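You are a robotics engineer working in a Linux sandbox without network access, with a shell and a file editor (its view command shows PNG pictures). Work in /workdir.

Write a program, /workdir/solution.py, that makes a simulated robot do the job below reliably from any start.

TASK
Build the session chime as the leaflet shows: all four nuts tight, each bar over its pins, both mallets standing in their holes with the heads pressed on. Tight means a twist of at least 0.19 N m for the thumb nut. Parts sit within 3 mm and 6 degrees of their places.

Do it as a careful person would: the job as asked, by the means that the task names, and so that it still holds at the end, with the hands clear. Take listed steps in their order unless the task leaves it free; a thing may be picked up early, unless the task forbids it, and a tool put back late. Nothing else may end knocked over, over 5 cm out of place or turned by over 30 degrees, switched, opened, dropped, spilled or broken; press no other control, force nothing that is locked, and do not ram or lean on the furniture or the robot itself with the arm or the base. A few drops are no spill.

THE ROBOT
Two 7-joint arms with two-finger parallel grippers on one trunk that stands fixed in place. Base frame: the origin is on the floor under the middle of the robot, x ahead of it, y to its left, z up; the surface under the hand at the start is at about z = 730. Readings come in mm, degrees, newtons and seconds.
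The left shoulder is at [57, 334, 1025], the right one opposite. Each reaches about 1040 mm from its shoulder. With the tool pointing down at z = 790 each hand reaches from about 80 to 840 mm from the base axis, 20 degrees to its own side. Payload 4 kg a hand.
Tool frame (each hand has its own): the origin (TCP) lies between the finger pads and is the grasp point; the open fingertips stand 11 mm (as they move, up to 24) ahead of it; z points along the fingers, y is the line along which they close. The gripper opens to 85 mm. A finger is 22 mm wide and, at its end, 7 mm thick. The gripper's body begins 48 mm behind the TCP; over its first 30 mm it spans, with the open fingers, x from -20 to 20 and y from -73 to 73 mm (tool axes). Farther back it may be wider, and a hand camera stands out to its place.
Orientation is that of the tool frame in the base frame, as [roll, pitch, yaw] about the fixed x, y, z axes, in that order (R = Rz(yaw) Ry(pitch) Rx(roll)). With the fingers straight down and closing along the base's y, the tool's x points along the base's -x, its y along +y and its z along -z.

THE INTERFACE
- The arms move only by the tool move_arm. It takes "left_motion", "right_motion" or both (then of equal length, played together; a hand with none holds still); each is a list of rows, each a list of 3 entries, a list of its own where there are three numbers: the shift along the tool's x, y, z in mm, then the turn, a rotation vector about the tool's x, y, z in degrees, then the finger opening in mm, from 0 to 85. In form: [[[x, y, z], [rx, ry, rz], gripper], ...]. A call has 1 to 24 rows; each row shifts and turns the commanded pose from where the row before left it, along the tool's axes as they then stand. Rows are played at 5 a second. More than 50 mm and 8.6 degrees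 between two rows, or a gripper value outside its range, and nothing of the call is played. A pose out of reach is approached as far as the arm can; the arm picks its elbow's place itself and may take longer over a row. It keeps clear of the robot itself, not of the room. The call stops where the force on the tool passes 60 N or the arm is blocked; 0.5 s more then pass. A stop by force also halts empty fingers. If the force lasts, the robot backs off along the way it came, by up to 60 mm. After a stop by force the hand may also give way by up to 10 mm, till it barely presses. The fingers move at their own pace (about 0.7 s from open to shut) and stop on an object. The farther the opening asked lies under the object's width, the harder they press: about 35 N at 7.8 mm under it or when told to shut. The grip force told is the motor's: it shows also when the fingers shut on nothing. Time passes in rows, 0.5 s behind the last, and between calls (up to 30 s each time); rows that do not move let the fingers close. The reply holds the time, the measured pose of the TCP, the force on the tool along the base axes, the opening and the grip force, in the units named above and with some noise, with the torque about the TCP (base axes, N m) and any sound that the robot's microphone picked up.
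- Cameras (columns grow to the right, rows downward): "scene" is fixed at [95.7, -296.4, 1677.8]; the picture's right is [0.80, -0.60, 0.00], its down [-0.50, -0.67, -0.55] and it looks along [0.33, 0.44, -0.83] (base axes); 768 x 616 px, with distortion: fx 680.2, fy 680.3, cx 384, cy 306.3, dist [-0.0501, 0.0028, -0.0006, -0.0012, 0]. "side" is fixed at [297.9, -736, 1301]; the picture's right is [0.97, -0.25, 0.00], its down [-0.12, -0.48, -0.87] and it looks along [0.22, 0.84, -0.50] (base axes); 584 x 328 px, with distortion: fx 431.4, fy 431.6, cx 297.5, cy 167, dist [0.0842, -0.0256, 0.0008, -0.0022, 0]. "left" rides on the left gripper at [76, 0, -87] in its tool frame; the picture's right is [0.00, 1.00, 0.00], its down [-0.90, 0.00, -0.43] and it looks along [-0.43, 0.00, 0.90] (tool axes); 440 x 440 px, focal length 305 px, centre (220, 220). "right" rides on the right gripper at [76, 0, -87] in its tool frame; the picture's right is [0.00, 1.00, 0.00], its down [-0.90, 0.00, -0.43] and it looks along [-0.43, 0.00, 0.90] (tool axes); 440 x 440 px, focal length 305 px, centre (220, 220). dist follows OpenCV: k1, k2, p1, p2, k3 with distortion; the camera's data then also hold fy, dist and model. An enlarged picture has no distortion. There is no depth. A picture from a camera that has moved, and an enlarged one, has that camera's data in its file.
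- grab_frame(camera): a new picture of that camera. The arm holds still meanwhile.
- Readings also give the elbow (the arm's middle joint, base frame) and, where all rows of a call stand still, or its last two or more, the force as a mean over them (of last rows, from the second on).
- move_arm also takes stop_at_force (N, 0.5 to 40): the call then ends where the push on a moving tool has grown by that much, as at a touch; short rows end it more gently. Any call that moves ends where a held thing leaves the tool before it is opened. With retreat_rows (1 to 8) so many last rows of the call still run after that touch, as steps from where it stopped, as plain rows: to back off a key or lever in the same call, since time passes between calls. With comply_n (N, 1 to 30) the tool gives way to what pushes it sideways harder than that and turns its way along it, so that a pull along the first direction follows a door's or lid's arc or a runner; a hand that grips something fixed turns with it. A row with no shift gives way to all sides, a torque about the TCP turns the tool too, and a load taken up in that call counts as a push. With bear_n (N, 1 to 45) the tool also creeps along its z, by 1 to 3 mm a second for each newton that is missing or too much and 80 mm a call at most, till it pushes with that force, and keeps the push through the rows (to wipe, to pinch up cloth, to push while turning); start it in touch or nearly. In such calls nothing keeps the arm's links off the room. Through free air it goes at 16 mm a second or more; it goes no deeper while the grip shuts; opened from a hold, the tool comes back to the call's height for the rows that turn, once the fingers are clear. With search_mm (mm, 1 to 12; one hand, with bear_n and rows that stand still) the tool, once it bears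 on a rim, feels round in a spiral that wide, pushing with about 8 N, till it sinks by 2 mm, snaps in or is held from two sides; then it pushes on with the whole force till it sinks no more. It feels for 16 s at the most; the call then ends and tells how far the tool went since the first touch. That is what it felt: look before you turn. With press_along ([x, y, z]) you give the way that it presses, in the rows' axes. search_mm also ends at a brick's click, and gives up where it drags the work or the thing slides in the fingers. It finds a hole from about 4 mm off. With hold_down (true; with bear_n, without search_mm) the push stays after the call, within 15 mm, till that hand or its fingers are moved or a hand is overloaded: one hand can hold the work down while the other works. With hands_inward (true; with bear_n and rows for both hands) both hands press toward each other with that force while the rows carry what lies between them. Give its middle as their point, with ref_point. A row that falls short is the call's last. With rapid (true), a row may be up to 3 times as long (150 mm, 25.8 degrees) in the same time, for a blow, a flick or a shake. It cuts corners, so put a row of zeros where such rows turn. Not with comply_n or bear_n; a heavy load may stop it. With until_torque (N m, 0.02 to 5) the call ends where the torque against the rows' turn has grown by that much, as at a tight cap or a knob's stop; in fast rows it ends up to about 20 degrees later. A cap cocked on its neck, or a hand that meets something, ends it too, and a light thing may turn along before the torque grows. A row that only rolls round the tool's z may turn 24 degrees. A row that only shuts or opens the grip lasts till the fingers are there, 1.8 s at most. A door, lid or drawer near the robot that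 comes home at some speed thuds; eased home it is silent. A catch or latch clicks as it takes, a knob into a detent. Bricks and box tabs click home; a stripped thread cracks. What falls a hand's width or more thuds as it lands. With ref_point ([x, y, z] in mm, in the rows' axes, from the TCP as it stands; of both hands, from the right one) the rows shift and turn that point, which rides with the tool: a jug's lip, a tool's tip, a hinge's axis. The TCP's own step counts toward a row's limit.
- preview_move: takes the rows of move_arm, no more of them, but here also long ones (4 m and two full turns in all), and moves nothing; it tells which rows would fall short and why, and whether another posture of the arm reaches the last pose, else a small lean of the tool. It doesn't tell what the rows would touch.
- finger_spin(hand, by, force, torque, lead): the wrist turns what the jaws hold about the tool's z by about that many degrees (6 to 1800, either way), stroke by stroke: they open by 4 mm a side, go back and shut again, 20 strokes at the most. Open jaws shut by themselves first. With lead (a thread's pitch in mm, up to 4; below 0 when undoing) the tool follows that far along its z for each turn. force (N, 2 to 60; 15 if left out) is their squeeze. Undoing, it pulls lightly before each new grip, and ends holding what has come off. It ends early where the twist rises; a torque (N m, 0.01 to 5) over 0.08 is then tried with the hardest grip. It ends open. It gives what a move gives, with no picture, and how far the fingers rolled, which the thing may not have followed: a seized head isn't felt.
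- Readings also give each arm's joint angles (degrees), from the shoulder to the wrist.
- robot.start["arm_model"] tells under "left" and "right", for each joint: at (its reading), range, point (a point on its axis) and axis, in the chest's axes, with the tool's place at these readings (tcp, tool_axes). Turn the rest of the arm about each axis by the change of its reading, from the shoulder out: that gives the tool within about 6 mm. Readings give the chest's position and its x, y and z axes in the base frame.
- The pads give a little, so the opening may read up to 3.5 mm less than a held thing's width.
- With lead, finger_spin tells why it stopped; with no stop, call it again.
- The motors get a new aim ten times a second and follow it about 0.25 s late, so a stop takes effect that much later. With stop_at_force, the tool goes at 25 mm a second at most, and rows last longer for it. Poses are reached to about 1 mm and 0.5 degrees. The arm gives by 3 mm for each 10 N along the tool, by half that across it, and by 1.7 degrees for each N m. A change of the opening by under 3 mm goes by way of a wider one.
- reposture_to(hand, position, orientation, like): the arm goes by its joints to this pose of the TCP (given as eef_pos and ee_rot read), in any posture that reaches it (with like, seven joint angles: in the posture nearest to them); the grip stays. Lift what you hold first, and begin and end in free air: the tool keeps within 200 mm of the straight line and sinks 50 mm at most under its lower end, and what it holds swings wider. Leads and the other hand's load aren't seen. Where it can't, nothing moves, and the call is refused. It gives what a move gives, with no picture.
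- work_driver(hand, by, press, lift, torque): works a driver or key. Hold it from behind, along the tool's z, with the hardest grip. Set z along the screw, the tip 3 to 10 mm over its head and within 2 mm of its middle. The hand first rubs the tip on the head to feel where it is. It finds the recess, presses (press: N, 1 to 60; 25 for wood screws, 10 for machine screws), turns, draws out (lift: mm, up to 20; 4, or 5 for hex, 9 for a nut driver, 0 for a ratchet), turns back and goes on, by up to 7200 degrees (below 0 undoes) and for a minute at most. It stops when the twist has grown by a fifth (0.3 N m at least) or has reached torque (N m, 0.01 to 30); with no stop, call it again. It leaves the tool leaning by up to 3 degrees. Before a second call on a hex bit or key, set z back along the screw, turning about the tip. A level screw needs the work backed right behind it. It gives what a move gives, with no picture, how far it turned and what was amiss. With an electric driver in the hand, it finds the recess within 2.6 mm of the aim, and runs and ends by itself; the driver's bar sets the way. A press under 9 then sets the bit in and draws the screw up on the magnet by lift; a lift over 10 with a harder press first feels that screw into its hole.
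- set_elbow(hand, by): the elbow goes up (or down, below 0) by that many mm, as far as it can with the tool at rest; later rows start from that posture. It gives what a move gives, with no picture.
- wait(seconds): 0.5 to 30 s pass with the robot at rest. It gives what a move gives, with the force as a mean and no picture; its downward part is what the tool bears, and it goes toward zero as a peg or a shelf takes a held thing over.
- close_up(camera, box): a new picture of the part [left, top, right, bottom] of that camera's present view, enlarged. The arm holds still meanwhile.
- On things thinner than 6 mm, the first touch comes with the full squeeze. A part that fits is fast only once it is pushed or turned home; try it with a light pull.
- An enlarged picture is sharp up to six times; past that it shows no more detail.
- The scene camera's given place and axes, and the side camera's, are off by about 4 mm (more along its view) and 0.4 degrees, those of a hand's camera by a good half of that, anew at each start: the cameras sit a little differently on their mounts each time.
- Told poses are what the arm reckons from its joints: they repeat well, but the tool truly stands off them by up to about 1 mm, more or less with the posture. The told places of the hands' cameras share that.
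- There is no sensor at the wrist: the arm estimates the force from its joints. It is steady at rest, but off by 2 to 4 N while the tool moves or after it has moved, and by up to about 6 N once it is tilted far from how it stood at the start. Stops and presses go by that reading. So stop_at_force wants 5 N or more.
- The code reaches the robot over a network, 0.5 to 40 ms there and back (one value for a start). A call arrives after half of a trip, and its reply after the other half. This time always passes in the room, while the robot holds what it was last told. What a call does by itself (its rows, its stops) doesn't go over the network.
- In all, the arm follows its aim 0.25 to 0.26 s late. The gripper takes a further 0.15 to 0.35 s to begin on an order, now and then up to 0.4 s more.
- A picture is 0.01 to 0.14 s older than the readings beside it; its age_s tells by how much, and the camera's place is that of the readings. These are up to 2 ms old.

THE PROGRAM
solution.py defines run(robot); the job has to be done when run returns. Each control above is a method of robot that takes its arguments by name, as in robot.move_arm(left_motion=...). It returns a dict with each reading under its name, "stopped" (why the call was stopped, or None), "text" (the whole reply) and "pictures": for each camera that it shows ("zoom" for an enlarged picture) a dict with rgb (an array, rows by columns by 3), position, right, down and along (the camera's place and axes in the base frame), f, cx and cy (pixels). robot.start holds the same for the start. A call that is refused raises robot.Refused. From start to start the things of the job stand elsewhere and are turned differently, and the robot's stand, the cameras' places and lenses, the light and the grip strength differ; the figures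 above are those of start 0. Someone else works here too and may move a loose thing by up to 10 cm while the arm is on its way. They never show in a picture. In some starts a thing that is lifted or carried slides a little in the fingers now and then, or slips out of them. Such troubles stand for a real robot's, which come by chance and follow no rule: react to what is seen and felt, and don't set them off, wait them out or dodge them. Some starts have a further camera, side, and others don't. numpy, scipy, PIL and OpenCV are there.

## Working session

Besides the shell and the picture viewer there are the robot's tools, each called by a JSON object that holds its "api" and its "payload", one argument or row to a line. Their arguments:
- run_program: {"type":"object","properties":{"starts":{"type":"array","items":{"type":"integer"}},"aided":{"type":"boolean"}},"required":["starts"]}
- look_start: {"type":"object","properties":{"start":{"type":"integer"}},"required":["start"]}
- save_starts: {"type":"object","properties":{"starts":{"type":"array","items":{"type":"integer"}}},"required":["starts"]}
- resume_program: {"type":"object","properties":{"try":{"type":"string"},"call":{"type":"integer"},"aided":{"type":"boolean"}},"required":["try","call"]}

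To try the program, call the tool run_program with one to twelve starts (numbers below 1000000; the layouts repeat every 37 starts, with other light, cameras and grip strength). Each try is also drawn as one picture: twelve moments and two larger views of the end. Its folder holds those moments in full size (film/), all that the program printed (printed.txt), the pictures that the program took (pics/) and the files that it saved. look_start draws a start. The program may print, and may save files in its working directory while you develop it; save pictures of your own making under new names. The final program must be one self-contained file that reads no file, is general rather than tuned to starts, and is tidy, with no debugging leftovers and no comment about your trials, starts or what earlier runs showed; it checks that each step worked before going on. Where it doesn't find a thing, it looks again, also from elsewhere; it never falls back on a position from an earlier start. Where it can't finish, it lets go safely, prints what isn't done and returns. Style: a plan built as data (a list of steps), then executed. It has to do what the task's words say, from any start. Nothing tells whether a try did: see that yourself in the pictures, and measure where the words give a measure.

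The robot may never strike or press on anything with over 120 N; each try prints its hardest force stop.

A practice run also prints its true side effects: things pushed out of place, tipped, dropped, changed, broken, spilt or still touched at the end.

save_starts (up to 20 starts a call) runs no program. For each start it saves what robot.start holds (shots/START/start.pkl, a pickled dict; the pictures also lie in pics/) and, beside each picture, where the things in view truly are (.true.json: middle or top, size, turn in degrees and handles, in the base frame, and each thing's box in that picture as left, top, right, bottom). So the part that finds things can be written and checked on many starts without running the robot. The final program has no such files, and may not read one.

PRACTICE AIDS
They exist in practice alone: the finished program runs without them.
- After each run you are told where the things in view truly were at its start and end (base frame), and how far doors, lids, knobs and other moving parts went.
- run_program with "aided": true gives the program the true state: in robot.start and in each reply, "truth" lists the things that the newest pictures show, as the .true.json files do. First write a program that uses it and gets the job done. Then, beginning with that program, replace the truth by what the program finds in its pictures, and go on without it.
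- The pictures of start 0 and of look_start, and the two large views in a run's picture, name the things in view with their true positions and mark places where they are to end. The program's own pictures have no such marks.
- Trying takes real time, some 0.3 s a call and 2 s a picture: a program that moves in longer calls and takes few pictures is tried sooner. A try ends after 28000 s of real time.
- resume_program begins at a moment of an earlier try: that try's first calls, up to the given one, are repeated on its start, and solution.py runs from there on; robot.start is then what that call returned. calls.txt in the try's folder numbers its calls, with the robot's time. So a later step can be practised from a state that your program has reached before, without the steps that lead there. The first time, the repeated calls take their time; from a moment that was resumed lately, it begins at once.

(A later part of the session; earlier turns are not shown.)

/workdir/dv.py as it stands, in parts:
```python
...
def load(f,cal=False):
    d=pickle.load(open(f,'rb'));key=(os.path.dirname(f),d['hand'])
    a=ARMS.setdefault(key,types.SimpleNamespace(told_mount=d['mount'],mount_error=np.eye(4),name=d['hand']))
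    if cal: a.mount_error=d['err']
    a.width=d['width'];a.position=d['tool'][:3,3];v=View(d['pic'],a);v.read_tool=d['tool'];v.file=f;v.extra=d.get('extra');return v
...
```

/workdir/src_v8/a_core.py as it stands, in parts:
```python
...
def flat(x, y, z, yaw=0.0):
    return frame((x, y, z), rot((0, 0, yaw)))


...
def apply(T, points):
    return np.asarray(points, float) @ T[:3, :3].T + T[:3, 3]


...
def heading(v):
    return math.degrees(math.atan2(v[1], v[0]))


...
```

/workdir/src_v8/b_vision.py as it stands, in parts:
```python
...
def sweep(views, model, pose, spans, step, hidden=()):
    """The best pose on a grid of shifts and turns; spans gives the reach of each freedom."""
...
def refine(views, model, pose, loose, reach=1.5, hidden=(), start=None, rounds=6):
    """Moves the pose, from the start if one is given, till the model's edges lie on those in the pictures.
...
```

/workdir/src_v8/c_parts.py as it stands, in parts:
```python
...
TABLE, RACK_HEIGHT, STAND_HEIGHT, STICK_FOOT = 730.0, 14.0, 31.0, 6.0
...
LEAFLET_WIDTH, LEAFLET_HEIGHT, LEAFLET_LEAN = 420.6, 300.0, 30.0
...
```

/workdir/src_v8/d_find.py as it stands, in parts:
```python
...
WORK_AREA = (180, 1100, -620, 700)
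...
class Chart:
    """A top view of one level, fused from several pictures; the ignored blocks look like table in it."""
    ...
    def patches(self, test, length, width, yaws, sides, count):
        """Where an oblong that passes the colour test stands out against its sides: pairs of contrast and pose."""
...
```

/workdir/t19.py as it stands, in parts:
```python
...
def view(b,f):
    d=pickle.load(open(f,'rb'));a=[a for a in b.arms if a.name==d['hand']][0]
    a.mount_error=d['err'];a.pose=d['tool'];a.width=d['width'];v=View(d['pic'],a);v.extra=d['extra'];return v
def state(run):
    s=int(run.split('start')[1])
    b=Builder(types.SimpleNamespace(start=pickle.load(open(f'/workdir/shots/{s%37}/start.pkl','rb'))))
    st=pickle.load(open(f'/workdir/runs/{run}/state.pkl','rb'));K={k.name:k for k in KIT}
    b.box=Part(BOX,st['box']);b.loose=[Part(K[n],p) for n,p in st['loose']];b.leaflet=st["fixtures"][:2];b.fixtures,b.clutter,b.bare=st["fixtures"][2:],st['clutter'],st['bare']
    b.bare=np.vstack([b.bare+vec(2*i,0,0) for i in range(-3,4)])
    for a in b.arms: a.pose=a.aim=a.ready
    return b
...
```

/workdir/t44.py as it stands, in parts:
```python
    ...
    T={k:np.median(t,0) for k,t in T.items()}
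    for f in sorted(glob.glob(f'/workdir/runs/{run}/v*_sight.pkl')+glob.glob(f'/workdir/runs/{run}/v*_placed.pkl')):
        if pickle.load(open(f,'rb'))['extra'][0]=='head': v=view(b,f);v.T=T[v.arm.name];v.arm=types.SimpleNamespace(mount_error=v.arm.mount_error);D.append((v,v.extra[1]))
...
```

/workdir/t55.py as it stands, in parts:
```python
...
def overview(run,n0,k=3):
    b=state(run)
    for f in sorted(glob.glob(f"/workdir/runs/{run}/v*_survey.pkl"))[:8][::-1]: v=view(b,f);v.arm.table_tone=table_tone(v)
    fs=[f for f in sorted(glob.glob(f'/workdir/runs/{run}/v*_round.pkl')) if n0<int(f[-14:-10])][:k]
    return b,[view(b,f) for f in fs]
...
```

{"api": "run_program", "payload": {
  "starts": [77,76,47,87,56,90,86,85]
}}

```text
start 77: the program ran to its end; ended at 2195 s after 703 calls; force stops 4, the hardest at 82 N; side effects: none; picture: runs/028_start77/film.png
truly, at the start (base frame, mm): sound box middle [641.0, 132.0, 758.0], turned -90.0 degrees; pin rail middle [765.0, 165.0, 743.0], turned -89.0 degrees; pin rail middle [826.0, 109.0, 743.0], turned -96.0 degrees; red bar middle [656.0, 419.0, 747.0], turned 5.0 degrees; orange bar middle [781.0, 430.0, 747.0], turned 5.0 degrees; yellow bar middle [572.0, 411.0, 747.0], turned 5.0 degrees; green bar middle [823.0, 433.0, 747.0], turned 5.0 degrees; blue bar middle [698.0, 422.0, 747.0], turned 5.0 degrees; purple bar middle [614.0, 415.0, 747.0], turned 5.0 degrees; pink bar middle [1001.0, 412.0, 733.0], turned -22.0 degrees; mallet stick middle [644.0, -154.0, 809.0], turned 78.0 degrees; mallet stick middle [693.0, -164.0, 809.0], turned 78.0 degrees; thumb nut middle [513.0, 144.0, 737.0], turned -155.0 degrees; thumb nut middle [448.0, -95.0, 737.0], turned -149.0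 degrees; thumb nut middle [839.0, -109.0, 737.0], turned -52.0 degrees; thumb nut middle [773.0, -188.0, 737.0], turned -89.0 degrees
truly, at the end (base frame, mm): sound box middle [622.0, 127.0, 758.0], turned -94.0 degrees; pin rail middle [659.0, 142.0, 779.0], turned -97.0 degrees; pin rail middle [588.0, 148.0, 779.0], turned 89.0 degrees; red bar middle [632.0, 252.0, 783.0], turned -94.0 degrees; orange bar middle [630.0, 217.0, 783.0], turned 86.0 degrees; yellow bar middle [625.0, 181.0, 783.0], turned -93.0 degrees; green bar middle [622.0, 155.0, 786.0], turned 103.0 degrees; blue bar middle [620.0, 100.0, 787.0], turned -109.0 degrees; purple bar middle [619.0, 73.0, 783.0], turned -95.0 degrees; pink bar middle [616.0, 37.0, 783.0], turned -94.0 degrees; mallet stick middle [580.0, -39.0, 815.0], turned 86.0 degrees; mallet stick middle [640.0, -44.0, 815.0], turned 41.0 degrees; thumb nut middle [641.0, -2.0, 785.0], turned 145.0 degrees; thumb nut middle [591.0, 294.0, 785.0], turned -172.0 degrees; thumb nut middle [585.0, 2.0, 785.0], turned -60.0 degrees; thumb nut middle [677.0, 287.0, 785.0], turned -41.0 degrees
#195 thumb nut 3: the right arm was stopped (stopped in row 8 (right hand): the held thing left
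#330 thumb nut 4: there is no free way for the hand
#499 pink bar: the left arm was stopped (stopped in row 18 (left hand): the force on the tool p
#500 pink bar: the left arm was stopped (stopped in row 7 (left hand): the force on the tool pa
#501 pink bar: the left arm was stopped (stopped in row 8 (left hand): the force on the tool pa
#503 pink bar: the left arm was stopped (stopped in row 8 (left hand): the force on the tool pa
#507 pink bar: the left arm fell short
#527 pink bar: the pink bar had to be pulled into reach
#546 pink bar: the pink bar had to be pulled into reach
#572 pink bar: cannot tell how the part lies in the hand
#591 pink bar: the box is not where it was
#701 The chime is built.
fitted 17 real 2689 s cpu 244 elbows 458 -359 rss 600

start 76: the program ran to its end; ended at 1753 s after 506 calls; force stops 0; side effects: none; picture: runs/028_start76/film.png
truly, at the start (base frame, mm): sound box middle [653.0, 30.0, 758.0], turned -89.0 degrees; pin rail middle [769.0, 7.0, 743.0], turned -90.0 degrees; pin rail middle [818.0, 53.0, 743.0], turned -87.0 degrees; red bar middle [616.0, 343.0, 747.0], turned 10.0 degrees; orange bar middle [740.0, 365.0, 747.0], turned 10.0 degrees; yellow bar middle [533.0, 329.0, 747.0], turned 10.0 degrees; green bar middle [781.0, 372.0, 747.0], turned 10.0 degrees; blue bar middle [657.0, 351.0, 747.0], turned 10.0 degrees; purple bar middle [574.0, 336.0, 747.0], turned 10.0 degrees; pink bar middle [470.0, 145.0, 733.0], turned 140.0 degrees; mallet stick middle [667.0, -254.0, 809.0], turned 87.0 degrees; mallet stick middle [717.0, -257.0, 809.0], turned 87.0 degrees; thumb nut middle [530.0, -349.0, 737.0], turned -2.0 degrees; thumb nut middle [756.0, -380.0, 737.0], turned -158.0 degrees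; thumb nut middle [417.0, -63.0, 737.0], turned -171.0 degrees; thumb nut middle [525.0, 25.0, 737.0], turned -116.0 degrees
truly, at the end (base frame, mm): sound box middle [653.0, 30.0, 758.0], turned -89.0 degrees; pin rail middle [689.0, 49.0, 779.0], turned -92.0 degrees; pin rail middle [617.0, 48.0, 779.0], turned -86.0 degrees; red bar middle [652.0, 157.0, 783.0], turned 91.0 degrees; orange bar middle [653.0, 120.0, 783.0], turned 91.0 degrees; yellow bar middle [653.0, 84.0, 783.0], turned 91.0 degrees; green bar middle [653.0, 49.0, 783.0], turned 91.0 degrees; blue bar middle [654.0, 12.0, 783.0], turned -89.0 degrees; purple bar middle [655.0, -24.0, 783.0], turned -89.0 degrees; pink bar middle [655.0, -59.0, 783.0], turned 91.0 degrees; mallet stick middle [686.0, -139.0, 815.0], turned 102.0 degrees; mallet stick middle [626.0, -139.0, 815.0], turned 140.0 degrees; thumb nut middle [683.0, -97.0, 785.0], turned -52.0 degrees; thumb nut middle [627.0, -98.0, 785.0], turned 108.0 degrees; thumb nut middle [607.0, 193.0, 785.0], turned 141.0 degrees; thumb nut middle [694.0, 195.0, 785.0], turned -138.0 degrees
#77 rail 2: the rail is not where it was
#96 rail 2: the rail had to be pulled into reach
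#219 thumb nut 4: the box is not where it was
#329 blue bar: the left arm was stopped (stopped in row 14 (left hand): the held thing left the
#504 The chime is built.
fitted 17 real 2286 s cpu 340 elbows 396 -398 rss 399

start 47: the program ran to its end; ended at 1473 s after 437 calls; force stops 0; side effects: none; picture: runs/028_start47/film.png
truly, at the start (base frame, mm): sound box middle [593.0, 2.0, 758.0], turned -90.0 degrees; pin rail middle [709.0, -6.0, 743.0], turned -93.0 degrees; pin rail middle [783.0, 41.0, 743.0], turned -87.0 degrees; red bar middle [513.0, 331.0, 747.0], turned -16.0 degrees; orange bar middle [634.0, 297.0, 747.0], turned -16.0 degrees; yellow bar middle [432.0, 354.0, 747.0], turned -16.0 degrees; green bar middle [675.0, 286.0, 747.0], turned -16.0 degrees; blue bar middle [553.0, 320.0, 747.0], turned -16.0 degrees; purple bar middle [473.0, 342.0, 747.0], turned -16.0 degrees; pink bar middle [809.0, 288.0, 733.0], turned -31.0 degrees; mallet stick middle [684.0, -253.0, 809.0], turned 83.0 degrees; mallet stick middle [734.0, -260.0, 809.0], turned 83.0 degrees; thumb nut middle [573.0, -234.0, 737.0], turned 104.0 degrees; thumb nut middle [793.0, -213.0, 737.0], turned 3.0 degrees; thumb nut middle [461.0, 56.0, 737.0], turned -141.0 degrees; thumb nut middle [652.0, -329.0, 737.0], turned 179.0 degrees
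truly, at the end (base frame, mm): sound box middle [593.0, 2.0, 758.0], turned -90.0 degrees; pin rail middle [629.0, 20.0, 779.0], turned -93.0 degrees; pin rail middle [558.0, 21.0, 779.0], turned -87.0 degrees; red bar middle [595.0, 129.0, 783.0], turned -90.0 degrees; orange bar middle [594.0, 92.0, 783.0], turned -90.0 degrees; yellow bar middle [593.0, 57.0, 783.0], turned -90.0 degrees; green bar middle [594.0, 20.0, 783.0], turned -90.0 degrees; blue bar middle [594.0, -15.0, 783.0], turned -91.0 degrees; purple bar middle [594.0, -52.0, 783.0], turned -91.0 degrees; pink bar middle [593.0, -88.0, 783.0], turned -90.0 degrees; mallet stick middle [623.0, -167.0, 815.0], turned 135.0 degrees; mallet stick middle [563.0, -166.0, 815.0], turned 121.0 degrees; thumb nut middle [551.0, 167.0, 785.0], turned 42.0 degrees; thumb nut middle [565.0, -125.0, 785.0], turned 42.0 degrees; thumb nut middle [637.0, 166.0, 785.0], turned -101.0 degrees; thumb nut middle [621.0, -125.0, 785.0], turned 170.0 degrees
#435 The chime is built.
fitted 17 real 1786 s cpu 51 elbows 358 -356 rss 409

start 87: the program ran to its end; ended at 1769 s after 563 calls; force stops 0; side effects: none; picture: runs/028_start87/film.png
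truly, at the start (base frame, mm): sound box middle [578.0, 27.0, 758.0], turned 92.0 degrees; pin rail middle [716.0, 5.0, 743.0], turned -101.0 degrees; pin rail middle [437.0, 93.0, 743.0], turned 94.0 degrees; red bar middle [582.0, 357.0, 747.0], turned 3.0 degrees; orange bar middle [708.0, 364.0, 747.0], turned 3.0 degrees; yellow bar middle [499.0, 353.0, 747.0], turned 3.0 degrees; green bar middle [750.0, 367.0, 747.0], turned 3.0 degrees; blue bar middle [624.0, 360.0, 747.0], turned 3.0 degrees; purple bar middle [540.0, 355.0, 747.0], turned 3.0 degrees; pink bar middle [666.0, 362.0, 747.0], turned 3.0 degrees; mallet stick middle [706.0, -258.0, 809.0], turned 80.0 degrees; mallet stick middle [755.0, -267.0, 809.0], turned 80.0 degrees; thumb nut middle [586.0, -232.0, 737.0], turned -172.0 degrees; thumb nut middle [645.0, -234.0, 737.0], turned 104.0 degrees; thumb nut middle [816.0, -285.0, 737.0], turned 146.0 degrees; thumb nut middle [507.0, -254.0, 737.0], turned -36.0 degrees
truly, at the end (base frame, mm): sound box middle [577.0, 27.0, 758.0], turned 92.0 degrees; pin rail middle [613.0, 9.0, 779.0], turned -85.0 degrees; pin rail middle [542.0, 7.0, 779.0], turned 89.0 degrees; red bar middle [581.0, -100.0, 783.0], turned 92.0 degrees; orange bar middle [580.0, -65.0, 783.0], turned 92.0 degrees; yellow bar middle [579.0, -29.0, 783.0], turned 92.0 degrees; green bar middle [577.0, 7.0, 783.0], turned 92.0 degrees; blue bar middle [577.0, 43.0, 783.0], turned 92.0 degrees; purple bar middle [575.0, 79.0, 783.0], turned 92.0 degrees; pink bar middle [574.0, 116.0, 783.0], turned 92.0 degrees; mallet stick middle [601.0, 196.0, 815.0], turned 100.0 degrees; mallet stick middle [541.0, 194.0, 815.0], turned 93.0 degrees; thumb nut middle [600.0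, 155.0, 785.0], turned -117.0 degrees; thumb nut middle [626.0, -136.0, 785.0], turned 96.0 degrees; thumb nut middle [539.0, -139.0, 785.0], turned 105.0 degrees; thumb nut middle [545.0, 153.0, 785.0], turned -70.0 degrees
#159 thumb nut 2: the box is not where it was
#211 thumb nut 4: the fingers did not close on the part
#560 The chime is built.
fitted 17 real 2150 s cpu 115 elbows 390 -396 rss 418

start 56: the program ran to its end; ended at 1530 s after 461 calls; force stops 0; side effects: none; picture: runs/028_start56/film.png
truly, at the start (base frame, mm): sound box middle [545.0, 62.0, 758.0], turned -90.0 degrees; pin rail middle [663.0, -31.0, 743.0], turned -91.0 degrees; pin rail middle [711.0, 60.0, 743.0], turned -87.0 degrees; red bar middle [462.0, 389.0, 747.0], turned 21.0 degrees; orange bar middle [580.0, 434.0, 747.0], turned 21.0 degrees; yellow bar middle [384.0, 359.0, 747.0], turned 21.0 degrees; green bar middle [619.0, 449.0, 747.0], turned 21.0 degrees; blue bar middle [502.0, 404.0, 747.0], turned 21.0 degrees; purple bar middle [423.0, 374.0, 747.0], turned 21.0 degrees; pink bar middle [697.0, 312.0, 733.0], turned 19.0 degrees; mallet stick middle [511.0, -226.0, 809.0], turned 67.0 degrees; mallet stick middle [557.0, -246.0, 809.0], turned 67.0 degrees; thumb nut middle [338.0, -14.0, 737.0], turned 176.0 degrees; thumb nut middle [626.0, -304.0, 737.0], turned 36.0 degrees; thumb nut middle [412.0, -256.0, 737.0], turned 80.0 degrees; thumb nut middle [684.0, -254.0, 737.0], turned -39.0 degrees
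truly, at the end (base frame, mm): sound box middle [545.0, 61.0, 758.0], turned -90.0 degrees; pin rail middle [581.0, 80.0, 779.0], turned -92.0 degrees; pin rail middle [510.0, 79.0, 779.0], turned -86.0 degrees; red bar middle [544.0, 188.0, 783.0], turned 91.0 degrees; orange bar middle [546.0, 151.0, 783.0], turned 91.0 degrees; yellow bar middle [546.0, 116.0, 783.0], turned 91.0 degrees; green bar middle [546.0, 80.0, 783.0], turned 90.0 degrees; blue bar middle [547.0, 44.0, 783.0], turned 91.0 degrees; purple bar middle [546.0, 7.0, 783.0], turned 91.0 degrees; pink bar middle [547.0, -29.0, 783.0], turned 90.0 degrees; mallet stick middle [576.0, -107.0, 815.0], turned 114.0 degrees; mallet stick middle [517.0, -108.0, 815.0], turned 102.0 degrees; thumb nut middle [587.0, 226.0, 785.0], turned -141.0 degrees; thumb nut middle [519.0, -67.0, 785.0], turned 142.0 degrees; thumb nut middle [501.0, 225.0, 785.0], turned 14.0 degrees; thumb nut middle [574.0, -66.0, 785.0], turned 6.0 degrees
#459 The chime is built.
fitted 17 real 1821 s cpu 60 elbows 424 -365 rss 413

start 90: the program ran to its end; ended at 1597 s after 476 calls; force stops 0; side effects: none; picture: runs/028_start90/film.png
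truly, at the start (base frame, mm): sound box middle [552.0, 27.0, 758.0], turned -93.0 degrees; pin rail middle [652.0, -10.0, 743.0], turned -91.0 degrees; pin rail middle [716.0, 65.0, 743.0], turned -81.0 degrees; red bar middle [475.0, 341.0, 747.0], turned 7.0 degrees; orange bar middle [600.0, 357.0, 747.0], turned 7.0 degrees; yellow bar middle [391.0, 331.0, 747.0], turned 7.0 degrees; green bar middle [642.0, 362.0, 747.0], turned 7.0 degrees; blue bar middle [516.0, 347.0, 747.0], turned 7.0 degrees; purple bar middle [433.0, 336.0, 747.0], turned 7.0 degrees; pink bar middle [558.0, 352.0, 747.0], turned 7.0 degrees; mallet stick middle [655.0, -264.0, 809.0], turned 98.0 degrees; mallet stick middle [704.0, -257.0, 809.0], turned 98.0 degrees; thumb nut middle [423.0, -127.0, 737.0], turned 173.0 degrees; thumb nut middle [488.0, -241.0, 737.0], turned 176.0 degrees; thumb nut middle [736.0, -376.0, 737.0], turned -174.0 degrees; thumb nut middle [720.0, -138.0, 737.0], turned 170.0 degrees
truly, at the end (base frame, mm): sound box middle [551.0, 26.0, 758.0], turned -93.0 degrees; pin rail middle [516.0, 45.0, 779.0], turned 90.0 degrees; pin rail middle [588.0, 42.0, 779.0], turned -96.0 degrees; red bar middle [557.0, 151.0, 783.0], turned 87.0 degrees; orange bar middle [556.0, 115.0, 783.0], turned 88.0 degrees; yellow bar middle [553.0, 80.0, 783.0], turned 87.0 degrees; green bar middle [551.0, 43.0, 783.0], turned 88.0 degrees; blue bar middle [550.0, 9.0, 783.0], turned 87.0 degrees; purple bar middle [549.0, -28.0, 783.0], turned 87.0 degrees; pink bar middle [548.0, -64.0, 783.0], turned 87.0 degrees; mallet stick middle [513.0, -141.0, 815.0], turned 118.0 degrees; mallet stick middle [573.0, -144.0, 815.0], turned 133.0 degrees; thumb nut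 middle [516.0, 192.0, 785.0], turned 123.0 degrees; thumb nut middle [603.0, 188.0, 785.0], turned 144.0 degrees; thumb nut middle [573.0, -103.0, 785.0], turned -164.0 degrees; thumb nut middle [518.0, -100.0, 785.0], turned 175.0 degrees
#72 rail 2: the rail is not where it was
#233 red bar: the box is not where it was
#474 The chime is built.
fitted 17 real 2032 s cpu 201 elbows 431 -368 rss 419

start 86: the program ran to its end; ended at 1567 s after 497 calls; force stops 0; side effects: none; picture: runs/028_start86/film.png
truly, at the start (base frame, mm): sound box middle [433.0, 2.0, 758.0], turned -162.0 degrees; pin rail middle [669.0, -14.0, 743.0], turned -88.0 degrees; pin rail middle [712.0, -54.0, 743.0], turned -91.0 degrees; red bar middle [488.0, 317.0, 747.0], turned -26.0 degrees; orange bar middle [602.0, 262.0, 747.0], turned -26.0 degrees; yellow bar middle [413.0, 354.0, 747.0], turned -26.0 degrees; green bar middle [640.0, 244.0, 747.0], turned -26.0 degrees; blue bar middle [526.0, 299.0, 747.0], turned -26.0 degrees; purple bar middle [451.0, 336.0, 747.0], turned -26.0 degrees; pink bar middle [564.0, 281.0, 747.0], turned -26.0 degrees; mallet stick middle [602.0, -276.0, 809.0], turned 70.0 degrees; mallet stick middle [649.0, -293.0, 809.0], turned 70.0 degrees; thumb nut middle [430.0, -239.0, 737.0], turned -49.0 degrees; thumb nut middle [365.0, -312.0, 737.0], turned -59.0 degrees; thumb nut middle [717.0, -293.0, 737.0], turned -58.0 degrees; thumb nut middle [821.0, -285.0, 737.0], turned 0.0 degrees
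truly, at the end (base frame, mm): sound box middle [434.0, 1.0, 758.0], turned -161.0 degrees; pin rail middle [463.0, -27.0, 779.0], turned -164.0 degrees; pin rail middle [441.0, 40.0, 779.0], turned -158.0 degrees; red bar middle [555.0, 41.0, 783.0], turned -162.0 degrees; orange bar middle [521.0, 29.0, 783.0], turned -161.0 degrees; yellow bar middle [487.0, 19.0, 783.0], turned -161.0 degrees; green bar middle [452.0, 7.0, 783.0], turned -161.0 degrees; blue bar middle [419.0, -5.0, 783.0], turned -161.0 degrees; purple bar middle [384.0, -16.0, 783.0], turned -162.0 degrees; pink bar middle [350.0, -28.0, 783.0], turned -161.0 degrees; mallet stick middle [265.0, -25.0, 815.0], turned 158.0 degrees; mallet stick middle [283.0, -81.0, 815.0], turned 144.0 degrees; thumb nut middle [576.0, 94.0, 785.0], turned -67.0 degrees; thumb nut middle [603.0, 12.0, 785.0], turned -53.0 degrees; thumb nut middle [304.0, -13.0, 785.0], turned -73.0 degrees; thumb nut middle [322.0, -66.0, 785.0], turned -50.0 degrees
#419 mallet head 1: the right arm was stopped (stopped in row 18 (right hand): the held thing l
#495 The chime is built.
fitted 17 real 1958 s cpu 78 elbows 356 -472 rss 402

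start 85: the program ran to its end; ended at 2586 s after 484 calls; force stops 0; side effects: none; picture: runs/028_start85/film.png
truly, at the start (base frame, mm): sound box middle [425.0, -14.0, 758.0], turned -171.0 degrees; pin rail middle [657.0, 41.0, 743.0], turned -86.0 degrees; pin rail middle [718.0, 37.0, 743.0], turned -88.0 degrees; red bar middle [649.0, 347.0, 747.0], turned -13.0 degrees; orange bar middle [772.0, 319.0, 747.0], turned -13.0 degrees; yellow bar middle [567.0, 365.0, 747.0], turned -13.0 degrees; green bar middle [813.0, 310.0, 747.0], turned -13.0 degrees; blue bar middle [690.0, 338.0, 747.0], turned -13.0 degrees; purple bar middle [608.0, 356.0, 747.0], turned -13.0 degrees; pink bar middle [479.0, 131.0, 733.0], turned -110.0 degrees; mallet stick middle [593.0, -226.0, 809.0], turned 81.0 degrees; mallet stick middle [643.0, -234.0, 809.0], turned 81.0 degrees; thumb nut middle [601.0, -377.0, 737.0], turned -92.0 degrees; thumb nut middle [435.0, -152.0, 737.0], turned -119.0 degrees; thumb nut middle [469.0, -320.0, 737.0], turned -25.0 degrees; thumb nut middle [625.0, -324.0, 737.0], turned -21.0 degrees
truly, at the end (base frame, mm): sound box middle [426.0, -13.0, 758.0], turned -171.0 degrees; pin rail middle [450.0, -46.0, 779.0], turned 6.0 degrees; pin rail middle [439.0, 24.0, 779.0], turned 12.0 degrees; red bar middle [552.0, 7.0, 783.0], turned -171.0 degrees; orange bar middle [516.0, 0.0, 783.0], turned -171.0 degrees; yellow bar middle [480.0, -5.0, 783.0], turned -171.0 degrees; green bar middle [445.0, -10.0, 783.0], turned 9.0 degrees; blue bar middle [409.0, -15.0, 783.0], turned -171.0 degrees; purple bar middle [373.0, -22.0, 783.0], turned -171.0 degrees; pink bar middle [338.0, -28.0, 783.0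], turned -171.0 degrees; mallet stick middle [255.0, -10.0, 815.0], turned 105.0 degrees; mallet stick middle [264.0, -70.0, 815.0], turned 51.0 degrees; thumb nut middle [304.0, -61.0, 785.0], turned -147.0 degrees; thumb nut middle [581.0, 55.0, 785.0], turned 148.0 degrees; thumb nut middle [295.0, -6.0, 785.0], turned -44.0 degrees; thumb nut middle [595.0, -31.0, 785.0], turned -70.0 degrees
#96 thumb nut 1: the nut is not where it was
#482 Not done: thumb nut 1 may not be tight, thumb nut 3 may not be tight
fitted 17 real 3132 s cpu 66 elbows 353 -418 rss 390
```

```bash
cd /workdir; grep -n "#49[0-9] \|#50[0-9] " runs/028_start77/log.txt | head -3; awk '/#49[4-9] |#50[0-8] /{p=1} /#509 /{p=0} p' runs/028_start77/log.txt | cut -c1-330; echo; grep -E "SPIN|finger_spin" runs/028_start85/log.txt | cut -c1-420 | head -24
```

```text
626:  #490 l [639.0, 78.5, 829.2] yaw -0.7 tilt 0.1 F [-0.6, -1.4, -0.8] w 22.0 el [379, 200, 1266] j [23, 55, -1, 59, 1, 66, -23] tw 23  
629:  #492 l [639.0, 77.4, 818.9] yaw -0.7 tilt 0.6 F [0.8, -1.4, -0.2] w 22.0 el [384, 198, 1259] j [23, 56, -1, 59, 1, 66, -23] tw 23  
630:  #493 l [639.6, 78.2, 819.4] yaw -0.7 tilt 0.6 F [0.5, -2.1, -0.1] w 22.0 el [384, 198, 1259] j [23, 56, -1, 58, 1, 66, -23] tw 23  
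  #494 l [640.1, 78.1, 804.0] yaw -0.7 tilt 0.1 F [0.0, -0.2, 0.3] w 22.0 el [386, 197, 1255] j [23, 57, -1, 60, 1, 63, -23] tw 23 {'stop_at_force': 7.0} stopped in row 12 (left hand): the force on the tool changed by as much as was asked; the 
INSERT left 1.2 [ 0.82 -0.01]
  #495 l [640.1, 78.1, 804.0] yaw -0.7 tilt 0.1 F [0.1, 0.2, 0.1] w 26.8 el [386, 197, 1255] j [23, 57, -1, 60, 1, 63, -23] tw 23  
  #496 l [640.1, 78.1, 818.0] yaw -0.7 tilt 0.1 F [-1.0, 1.0, 1.1] w 26.8 el [383, 199, 1261] j [23, 56, -1, 59, 1, 65, -23] tw 23  
  #497 l [640.4, 78.6, 869.9] yaw -0.7 tilt 0.0 F [0.2, -0.6, 0.6] w 44.8 el [371, 204, 1279] j [23, 53, -1, 56, 0, 71, -23] tw 23  
PLACED purple bar 1 0.90 ([-1.7, -0.1, 2.8], [0.1, 1.2, -0.0])
PULL pink bar left ([1000.6, 411.0, 735.8], [-0.0, -0.0, 68.5]) tilt 52 [1000.  372.  755.] [943. 394. 756.] True ([968.5, 423.7, 735.8], [-0.0, -0.0, 30.7])
  way 3 z 870 margin 5
  #499 l [991.6, 394.3, 885.4] yaw -14.8 tilt 52.7 F [-2.0, -1.2, 3.5] w 0.0 el [446, 448, 1143] j [-16, 74, -26, 33, -2, 28, 36] tw -52  stopped in row 18 (left hand): the force on the tool passed its limit at 82 N (the reading
SHORT ([70.4, -19.7, -73.1], [1.3, 0.7, 0.0]) ['stops so far: 1, the hardest at 82 N', 'stopped in row 18 (left hand): the force on the tool passed its limit at 82 N (the readings are from after the stop); the commanded pose is now the measured one']
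NOTE pink bar: the left arm was stopped (stopped in row 18 (left hand): the force on the tool passed its limit at 82 N (the readings are from after the stop); the commanded pose is now the measured one)
PULL pink bar left ([1000.6, 411.0, 735.8], [-0.0, -0.0, 68.5]) tilt 52 [1000.  372.  755.] [943. 394. 756.] True ([968.5, 423.7, 735.8], [-0.0, -0.0, 30.7])
  way 3 z 885 margin 10
  #500 l [995.5, 388.9, 885.6] yaw -14.9 tilt 53.1 F [0.9, -1.9, 2.9] w 0.0 el [449, 443, 1141] j [-15, 74, -25, 32, -2, 27, 36] tw -52  stopped in row 7 (left hand): the force on the tool passed its limit at 77 N (the readings
SHORT ([73.8, -15.6, -69.2], [1.6, 1.1, 0.3]) ['stops so far: 2, the hardest at 82 N', 'stopped in row 7 (left hand): the force on the tool passed its limit at 77 N (the readings are from after the stop); the commanded pose is now the measured one']
NOTE pink bar: the left arm was stopped (stopped in row 7 (left hand): the force on the tool passed its limit at 77 N (the readings are from after the stop); the commanded pose is now the measured one)
PULL pink bar left ([1000.6, 411.0, 735.8], [-0.0, -0.0, 68.5]) tilt 52 [1000.  372.  755.] [943. 394. 756.] True ([968.5, 423.7, 735.8], [-0.0, -0.0, 30.7])
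  way 3 z 886 margin 10
  #501 l [1002.6, 395.3, 870.8] yaw -14.8 tilt 55.4 F [-3.3, -0.3, 1.2] w 0.0 el [450, 451, 1125] j [-16, 77, -28, 32, -3, 23, 39] tw -59  stopped in row 8 (left hand): the force on the tool passed its limit at 72 N (the readings
SHORT ([65.3, -23.6, -56.0], [2.0, 3.4, 0.4]) ['stops so far: 3, the hardest at 82 N', 'stopped in row 8 (left hand): the force on the tool passed its limit at 72 N (the readings are from after the stop); the commanded pose is now the measured one']
NOTE pink bar: the left arm was stopped (stopped in row 8 (left hand): the force on the tool passed its limit at 72 N (the readings are from after the stop); the commanded pose is now the measured one)
PULL pink bar left ([1000.6, 411.0, 735.8], [-0.0, -0.0, 68.5]) tilt 52 [1000.  372.  755.] [943. 394. 756.] True ([968.5, 423.7, 735.8], [-0.0, -0.0, 30.7])
  way 3 z 871 margin 10
  #502 l [1003.5, 396.2, 870.9] yaw -14.8 tilt 55.6 F [-1.2, -0.6, 1.9] w 0.0 el [453, 435, 1131] j [-14, 76, -18, 32, -19, 24, 47] tw -59 set_elbow  left hand out of reach, approached as far as the arm can: row 1 stops so far: 3, the hardest at 82 N
  #503 l [1005.2, 382.5, 833.7] yaw -15.0 tilt 53.3 F [2.7, -1.2, 1.4] w 0.0 el [463, 425, 1102] j [-12, 80, -16, 27, -19, 27, 45] tw -54  stopped in row 8 (left hand): the force on the tool passed its limit at 60 N (the readings
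SHORT ([39.7, -11.9, -28.5], [0.9, 1.3, 0.1]) ['stops so far: 4, the hardest at 82 N', 'stopped in row 8 (left hand): the force on the tool passed its limit at 60 N (the readings are from after the stop); the commanded pose is now the measured one']
NOTE pink bar: the left arm was stopped (stopped in row 8 (left hand): the force on the tool passed its limit at 60 N (the readings are from after the stop); the commanded pose is now the measured one)
PULL pink bar left ([1000.6, 411.0, 735.8], [-0.0, -0.0, 68.5]) tilt 52 [1000.  372.  755.] [943. 394. 756.] True ([968.5, 423.7, 735.8], [-0.0, -0.0, 30.7])
  way 3 z 849 margin 10
  #504 l [1002.5, 374.8, 791.3] yaw -15.1 tilt 52.7 F [5.3, 1.4, 2.5] w 0.0 el [467, 424, 1078] j [-12, 83, -18, 27, -19, 24, 47] tw -58   stops so far: 4, the hardest at 82 N
  #505 l [1002.5, 374.8, 791.3] yaw -15.1 tilt 52.7 F [5.3, 1.4, 2.5] w 0.0 el [467, 424, 1078] j [-12, 83, -18, 27, -19, 24, 47] tw -58   stops so far: 4, the hardest at 82 N
  #506 l [1002.4, 378.4, 769.7] yaw -15.0 tilt 52.6 F [8.1, 4.6, 7.3] w 0.0 el [468, 426, 1060] j [-12, 86, -18, 26, -19, 24, 48] tw -59   stops so far: 4, the hardest at 82 N
  #507 l [1002.6, 378.0, 769.7] yaw -15.0 tilt 52.7 F [8.7, 4.3, 7.1] w 0.0 el [468, 425, 1060] j [-12, 86, -18, 26, -19, 24, 48] tw -60   stops so far: 4, the hardest at 82 N
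SHORT ([7.4, -6.9, -4.9], [0.6, 0.7, -0.0]) ['stops so far: 4, the hardest at 82 N']
NOTE pink bar: the left arm fell short
  #508 l [995.4, 377.6, 767.9] yaw -15.0 tilt 52.3 F [3.3, -1.9, 0.4] w 0.0 el [466, 431, 1071] j [-13, 84, -19, 30, -19, 22, 49] tw -63 {'stop_at_force': 7.0} stopped in row 4 (left hand): the force on the tool changed by as much as was asked; the c
  way 3 z 983 margin 16

  #133 r [579.8, 55.1, 809.8] yaw -141.7 tilt 0.8 F [0.3, -0.3, -0.3] w 37.6 el [305, -57, 1231] j [49, 60, 32, 57, -30, 69, -162] tw -178 finger_spin  fingers rolled: 870.0 strokes: 6
SPIN 870.0 None
  #134 r [580.4, 55.7, 808.4] yaw -142.2 tilt 1.1 F [0.3, -0.6, -0.3] w 37.6 el [303, -56, 1232] j [49, 60, 32, 58, -29, 68, -163] tw -179 finger_spin  fingers rolled: 900.0 strokes: 6
SPIN 1770.0 None
  #135 r [580.1, 55.6, 807.6] yaw -73.3 tilt 1.0 F [-0.1, 0.9, -0.1] w 37.0 el [323, -85, 1243] j [44, 58, 18, 57, -16, 66, -101] tw -111 finger_spin  fingers rolled: 711.0 strokes: 6
SPIN 2481.0 None
  #136 r [579.9, 55.4, 807.2] yaw -142.7 tilt 1.0 F [0.3, -0.5, -0.7] w 38.0 el [303, -54, 1229] j [50, 60, 32, 57, -29, 69, -164] tw 180 finger_spin  fingers rolled: 610.0 strokes: 4
SPIN 3091.0 None
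  #137 r [579.9, 55.2, 807.8] yaw 76.7 tilt 1.3 F [0.1, 0.3, -0.7] w 37.6 el [366, -144, 1246] j [32, 58, -11, 57, 11, 65, 34] tw 39 finger_spin  fingers rolled: 476.0 strokes: 7
SPIN 3567.0 None
  #138 r [579.8, 53.8, 808.7] yaw -106.2 tilt 1.4 F [0.9, 0.4, -0.3] w 37.6 el [309, -68, 1241] j [47, 59, 26, 58, -24, 66, -130] tw -143 finger_spin  fingers rolled: 525.0 strokes: 7
SPIN 4092.0 None
  #139 r [580.7, 56.0, 808.3] yaw -141.2 tilt 1.4 F [0.4, -0.6, 0.0] w 37.6 el [302, -55, 1232] j [50, 60, 32, 58, -30, 68, -162] tw -178 finger_spin  fingers rolled: 571.0 strokes: 6
SPIN 4663.0 None
  #162 r [295.3, -6.5, 809.8] yaw -126.2 tilt 1.4 F [0.6, -1.2, -0.2] w 37.6 el [108, -87, 1365] j [80, 36, 37, 116, -34, 38, -147] tw 178 finger_spin  fingers rolled: 900.0 strokes: 6
SPIN 900.0 None
  #163 r [294.9, -6.4, 808.4] yaw -146.7 tilt 1.1 F [0.3, 0.1, 1.1] w 37.6 el [87, -66, 1351] j [86, 38, 45, 116, -40, 42, -162] tw 157 finger_spin  fingers rolled: 740.0 strokes: 5
SPIN 1640.0 None
  #164 r [294.4, -6.4, 808.4] yaw -146.8 tilt 1.0 F [-0.2, -0.9, -1.5] w 37.0 el [85, -63, 1350] j [86, 39, 46, 116, -40, 42, -162] tw 157 finger_spin  fingers rolled: 720.0 strokes: 5
SPIN 2360.0 None
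  #165 r [295.5, -5.2, 810.2] yaw -145.6 tilt 1.1 F [0.5, 1.1, -0.1] w 37.6 el [86, -64, 1350] j [86, 39, 46, 115, -40, 43, -162] tw 158 finger_spin  fingers rolled: 720.0 strokes: 5
SPIN 3080.0 None
  #166 r [294.8, -5.8, 811.5] yaw -25.4 tilt 1.1 F [1.0, -0.1, -0.4] w 37.6 el [165, -131, 1380] j [64, 32, 12, 114, -10, 34, -70] tw -82 finger_spin  fingers rolled: 416.0 strokes: 5
SPIN 3496.0 None
```

View /workdir/runs/028_start77/film.png

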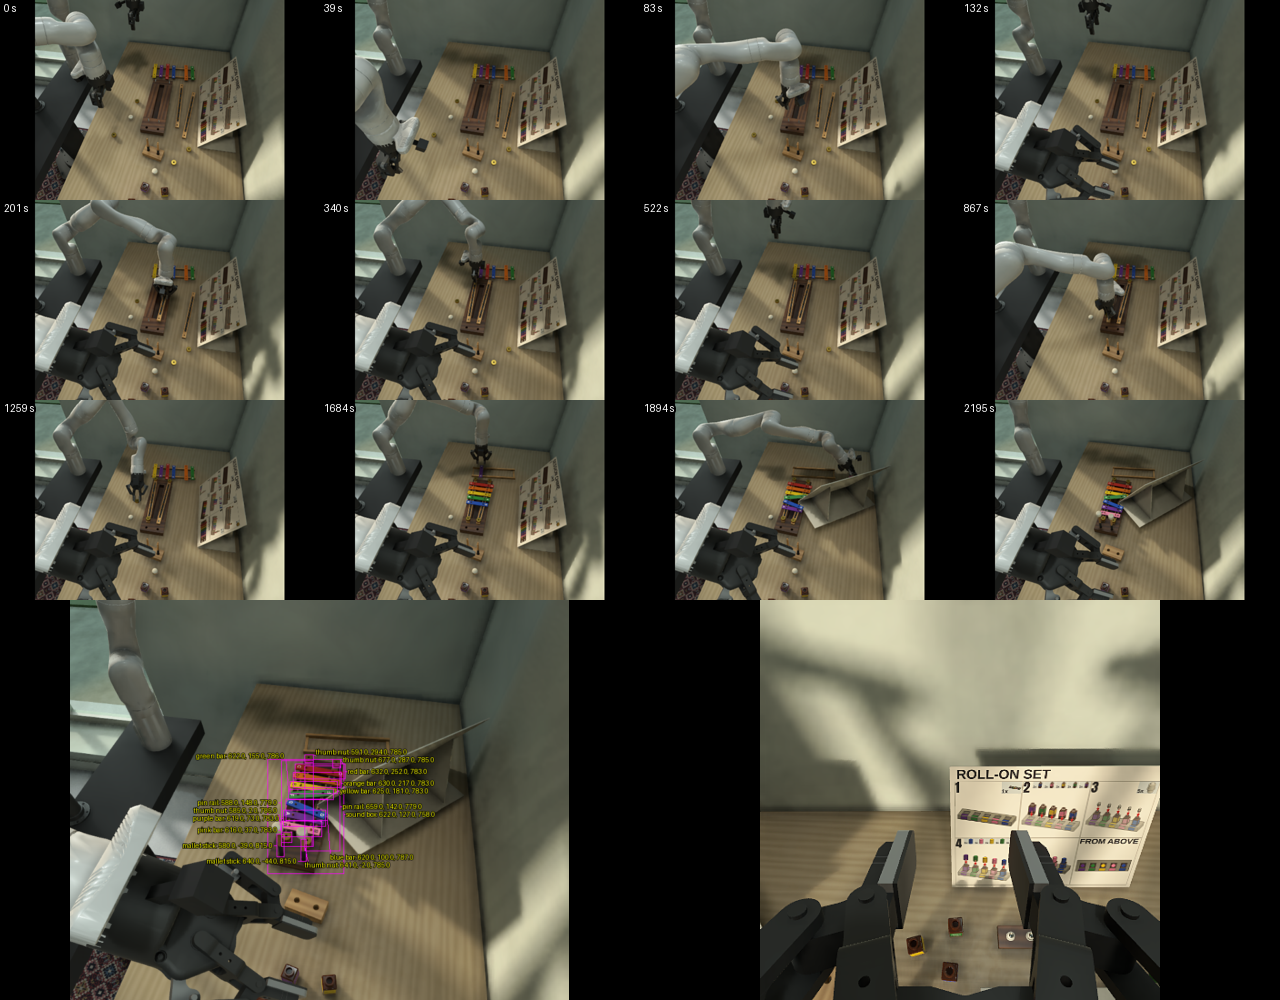

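```bash
cd /workdir; python3 - <<'EOF'
import pickle,glob,numpy as np
np.set_printoptions(suppress=True,precision=1,linewidth=150)
for f in sorted(glob.glob('/workdir/runs/02[2-8]_start*/state.pkl'),key=lambda f:(int(f.split('start')[1].split('/')[0])%37,f)):
    st=pickle.load(open(f,'rb'));x=st['fixtures'][1];n=f.split('/')[3]
    print(n,int(n.split('start')[1])%37,x[:2].round(),'%.1f'%np.degrees(np.arctan2(x[9],x[6])) if x[4]>200 else 'NO LEAFLET',len(st['clutter']),end=' | ')
EOF
echo; grep -E "SPIN|finger_spin" runs/028_start85/log.txt | tail -n +25| grep SPIN; for s in 77 76 47 87 56 90 86; do echo $s $(grep SPIN runs/028_start$s/log.txt | cut -c6-14); done
```

```text
023_start38 1 [868.  46.] -1.3 148 | 025_start1 1 [868.  46.] -1.3 155 | 023_start39 2 [978.  15.] -0.2 168 | 025_start2 2 [979.  16.] 0.1 169 | 026_start2 2 [978.  16.] 0.2 171 | 027_start2 2 [979.  16.] 0.1 170 | 028_start76 2 [977.  15.] 0.0 167 | 022_start3 3 [979. 123.] 0.6 104 | 024_start40 3 [979. 123.] 0.7 108 | 026_start3 3 [979. 123.] 0.6 105 | 027_start3 3 [979. 123.] 0.6 107 | 028_start77 3 [ 976. -610.] -0.0 111 | 023_start41 4 [913. -67.] -2.0 187 | 025_start4 4 [913. -65.] -1.8 192 | 026_start4 4 [913. -65.] -1.8 192 | 027_start4 4 [913. -65.] -1.7 190 | 023_start42 5 [861. -46.] -1.4 173 | 025_start5 5 [861. -46.] -1.5 174 | 027_start42 5 [862. -46.] -1.4 175 | 024_start43 6 [867.  58.] 0.5 147 | 022_start7 7 [871. -82.] -0.6 183 | 024_start44 7 [870. -83.] -0.5 174 | 026_start44 7 [870. -83.] -0.5 177 | 027_start7 7 [871. -82.] -0.6 182 | 022_start45 8 [868.  70.] 0.7 140 | 027_start8 8 [869.  70.] 0.7 149 | 024_start46 9 [882.  11.] 0.0 180 | 026_start46 9 [882.  11.] 0.1 180 | 027_start9 9 [883.  10.] -0.1 183 | 023_start47 10 [933.  10.] -0.0 173 | 028_start47 10 [933.  10.] -0.1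 175 | 024_start48 11 [862. -64.] -3.9 186 | 028_start85 11 [863. -65.] -4.0 179 | 022_start12 12 [870. -14.] -0.8 167 | 024_start49 12 [871. -14.] -0.5 178 | 026_start49 12 [871. -14.] -0.4 180 | 028_start86 12 [872. -15.] -0.5 181 | 022_start13 13 [918.  -5.] -2.8 183 | 024_start50 13 [915.  -4.] -2.8 171 | 028_start87 13 [916.  -4.] -3.4 182 | 023_start51 14 [922. -34.] -2.3 188 | 025_start14 14 [923. -35.] -2.3 187 | 026_start14 14 [923. -35.] -2.3 187 | 023_start52 15 [917.  88.] 2.1 173 | 025_start15 15 [917.  89.] 1.9 154 | 022_start16 16 [875.  16.] 0.9 174 | 024_start53 16 [875.  16.] 0.9 171 | 028_start90 16 [874.  16.] 1.0 175 | 022_start54 17 [923. -66.] 3.7 185 | 025_start17 17 [923. -66.] 3.6 176 | 026_start54 17 [923. -66.] 3.7 184 | 027_start54 17 [923. -65.] 3.7 183 | 023_start55 18 [863. -69.] -0.2 182 | 025_start18 18 [863. -69.] -0.1 164 | 022_start19 19 [863.  49.] 3.8 136 | 028_start56 19 [864.  48.] 3.5 140 | 
SPIN 3908.0 None
SPIN 4178.0 the twist at the wrist rose to the torque asked for
SPIN 900.0 None
SPIN 1800.0 None
SPIN 2443.0 None
SPIN 3293.0 None
SPIN 3722.0 None
SPIN 4363.0 None
SPIN 4729.0 None
SPIN 900.0 None
SPIN 1670.0 None
SPIN 2390.0 None
SPIN 2752.0 None
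SPIN 3057.0 None
SPIN 3524.0 None
SPIN 3526.0 the twist at the wrist rose to the torque asked for
77 900.0 Non 1640.0 No 2181.0 th 900.0 Non 1800.0 No 2173.0 th 900.0 Non 1800.0 No 2183.0 th 880.0 Non 1780.0 No 2153.0 th
76 900.0 Non 1630.0 No 2183.0 th 900.0 Non 1620.0 No 2173.0 th 890.0 Non 1790.0 No 2163.0 th 900.0 Non 1620.0 No 2161.0 th
47 900.0 Non 1630.0 No 2182.0 th 870.0 Non 1590.0 No 2168.0 th 900.0 Non 1640.0 No 2142.0 th 900.0 Non 1640.0 No 2180.0 th
87 900.0 Non 1640.0 No 2181.0 th 890.0 Non 1610.0 No 2163.0 th 900.0 Non 1620.0 No 2173.0 th 900.0 Non 1650.0 No 2152.0 th
56 900.0 Non 1630.0 No 2170.0 th 840.0 Non 1560.0 No 2164.0 th 900.0 Non 1800.0 No 2184.0 th 900.0 Non 1650.0 No 2370.0 No 2381.0 th
90 900.0 Non 1630.0 No 2183.0 th 900.0 Non 1630.0 No 2183.0 th 900.0 Non 1800.0 No 2141.0 th 900.0 Non 1640.0 No 2180.0 th
86 870.0 Non 1770.0 No 2169.0 th 900.0 Non 1800.0 No 2161.0 th 900.0 Non 1640.0 No 2142.0 th 900.0 Non 1800.0 No 2171.0 th
```

```bash
cd /workdir; cat > t70.py <<'EOF'
from t19 import *
for run in sys.argv[1:]:
    b=state(run);vs=[view(b,f) for f in sorted(glob.glob(f'/workdir/runs/{run}/v*_survey.pkl'))[:8]]
    st=pickle.load(open(sorted(glob.glob(f'/workdir/runs/{run}/v*_sight.pkl'))[0],'rb'))
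    chart=Chart(vs,WORK_AREA,TABLE+15);fits=[]
    for c, place in chart.patches(paper, LEAFLET_WIDTH, 40, range(81, 100, 3), [90], 7):
        guess = flat(*apply(place, (0, 20, 0))[:2], TABLE + 4, heading(place[:, 0]) - 90)
        pose = sweep(vs, leaflet_edges, guess, (25, 35, 0, 0, 0, 3), 3)
        p,s=refine(vs, leaflet_edges, pose, (5, 5, 1, 0, 0, 2), 4);fits.append((round(s,2),int(p[0,3]),int(p[1,3]),round(heading(p[:,0]))))
    print(run,*['%.2f@%d,%d,%d'%f for f in sorted(fits,reverse=True)[:5]],flush=True)
EOF
(python3 t70.py 028_start77 $(ls runs | grep -E "^02[3-8]_start") > /tmp/a.txt 2>&1 &)
cat > solution.py <<'EOF'
def run(robot):
    def show(tag,r): print(tag,r["right_grip_width"],r["right_grasp_force"],r["right_moment"],round(r["right_joint angles"][6]),(r["stopped"] or "")[:40],r.get("fingers rolled",""))
    mv=lambda rows,**k: robot.move_arm(right_motion=rows,**k)
    show("back",mv([[[0,0,0],[0,0,-20],38]]*5+[[[0,0,0],[0,0,0],38]]*2))
    show("grip",mv([[[0,0,0],[0,0,0],0]]*3))
    for i in range(7): show("turn",mv([[[0,0,0],[0,0,1.0],0]]*2+[[[0,0,0],[0,0,0],0]]*2))
    show("turn",mv([[[0,0,0],[0,0,3],0]]*6))
    show("open",mv([[[0,0,0],[0,0,0],38]]*3))
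    for t in (0.25,0.23,0.22,0.21,0.2,0.21,0.22):
        r=robot.finger_spin(hand="right",by=120,force=60,torque=t,lead=1.0);show(t,r)
    print(r["text"])
EOF
```

```text
(no output)
```

{"api": "resume_program", "payload": {
  "try": "028_start85",
  "call": 139
}}

```text
start 85: the program ran to its end; ended at 980 s after 18 calls; force stops 0; side effects: none; picture: runs/029_start85/film.png
truly, at the start (base frame, mm): sound box middle [425.0, -14.0, 758.0], turned -171.0 degrees; pin rail middle [657.0, 41.0, 743.0], turned -86.0 degrees; pin rail middle [718.0, 37.0, 743.0], turned -88.0 degrees; red bar middle [649.0, 347.0, 747.0], turned -13.0 degrees; orange bar middle [772.0, 319.0, 747.0], turned -13.0 degrees; yellow bar middle [567.0, 365.0, 747.0], turned -13.0 degrees; green bar middle [813.0, 310.0, 747.0], turned -13.0 degrees; blue bar middle [690.0, 338.0, 747.0], turned -13.0 degrees; purple bar middle [608.0, 356.0, 747.0], turned -13.0 degrees; pink bar middle [479.0, 131.0, 733.0], turned -110.0 degrees; mallet stick middle [593.0, -226.0, 809.0], turned 81.0 degrees; mallet stick middle [643.0, -234.0, 809.0], turned 81.0 degrees; thumb nut middle [601.0, -377.0, 737.0], turned -92.0 degrees; thumb nut middle [435.0, -152.0, 737.0], turned -119.0 degrees; thumb nut middle [469.0, -320.0, 737.0], turned -25.0 degrees; thumb nut middle [625.0, -324.0, 737.0], turned -21.0 degrees
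truly, at the end (base frame, mm): sound box middle [426.0, -13.0, 758.0], turned -171.0 degrees; pin rail middle [450.0, -45.0, 779.0], turned 6.0 degrees; pin rail middle [438.0, 25.0, 779.0], turned 12.0 degrees; red bar middle [649.0, 347.0, 747.0], turned -13.0 degrees; orange bar middle [772.0, 319.0, 747.0], turned -13.0 degrees; yellow bar middle [567.0, 365.0, 747.0], turned -13.0 degrees; green bar middle [813.0, 310.0, 747.0], turned -13.0 degrees; blue bar middle [690.0, 338.0, 747.0], turned -13.0 degrees; purple bar middle [608.0, 356.0, 747.0], turned -13.0 degrees; pink bar middle [479.0, 131.0, 733.0], turned -110.0 degrees; mallet stick middle [593.0, -226.0, 809.0], turned 81.0 degrees; mallet stick middle [643.0, -234.0, 809.0], turned 81.0 degrees; thumb nut middle [601.0, -377.0, 737.0], turned -92.0 degrees; thumb nut middle [581.0, 56.0, 785.0], turned 144.0 degrees; thumb nut middle [469.0, -320.0, 737.0], turned -25.0 degrees; thumb nut middle [625.0, -324.0, 737.0], turned -21.0 degrees
back 37.6 0.0 [0.1, 0.17, 0.13] -96  
grip 24.8 21.9 [0.14, 0.13, 0.06] -96  
turn 24.8 21.6 [-0.03, 0.2, 0.07] -98  
turn 24.4 22.0 [-0.05, 0.2, 0.08] -99  
turn 24.4 21.7 [0.08, 0.25, 0.15] -101  
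turn 24.4 21.8 [0.04, 0.11, 0.25] -103  
turn 24.4 22.7 [0.01, 0.13, 0.31] -105  
turn 24.4 21.8 [0.0, 0.23, 0.33] -106  
turn 24.8 21.5 [-0.11, 0.36, 0.27] -108  
turn 24.8 21.6 [0.15, 0.21, 0.16] -124  
open 38.9 0.1 [0.23, 0.09, 0.07] -124  
0.25 38.0 0.1 [-0.03, 0.08, 0.25] -113  120.0
0.23 38.0 0.0 [0.17, 0.13, 0.08] -104  120.0
0.22 38.0 0.0 [0.11, 0.06, 0.06] -101  120.0
0.21 37.6 0.0 [0.26, 0.15, 0.18] -112 the twist at the wrist rose to the torqu 11.0
0.2 37.6 0.0 [0.07, 0.04, 0.23] -84 the twist at the wrist rose to the torqu 91.0
0.21 37.6 0.0 [0.18, 0.12, 0.15] -139  120.0
0.22 37.6 0.0 [0.05, 0.16, 0.07] -138  120.0
time_s: 980.0
left_eef_pos: [715.1, 420.6, 1283.1]
left_ee_rot: [179.9, -59.9, 0.0]
left_ft_force: [0.1, 0.7, 1.3]
left_mean force: [0.05, 0.52, 1.25]
left_moment: [0.02, 0.06, 0.22]
left_grip_width: 45.2
left_grasp_force: 0.1
left_joint angles: [2.8, 11.4, 21.0, 79.0, -31.8, 34.8, 32.4]
left_elbow: [146.0, 332.2, 1437.2]
right_eef_pos: [580.8, 55.5, 807.8]
right_ee_rot: [-179.9, 0.1, -112.8]
right_ft_force: [1.3, 0.3, 0.8]
right_mean force: [1.34, 0.34, 0.84]
right_moment: [0.05, 0.16, 0.07]
right_grip_width: 37.6
right_grasp_force: 0.0
right_joint angles: [45.6, 59.6, 23.1, 55.6, -21.4, 68.3, -137.9]
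right_elbow: [319.1, -73.8, 1235.0]
chest position: [0.0, -0.0, 1024.7]
chest axes: [[1.0, 0.0, 0.0], [0.0, 1.0, 0.0], [0.0, 0.0, 1.0]]
fingers rolled: 120.0
strokes: 2
```

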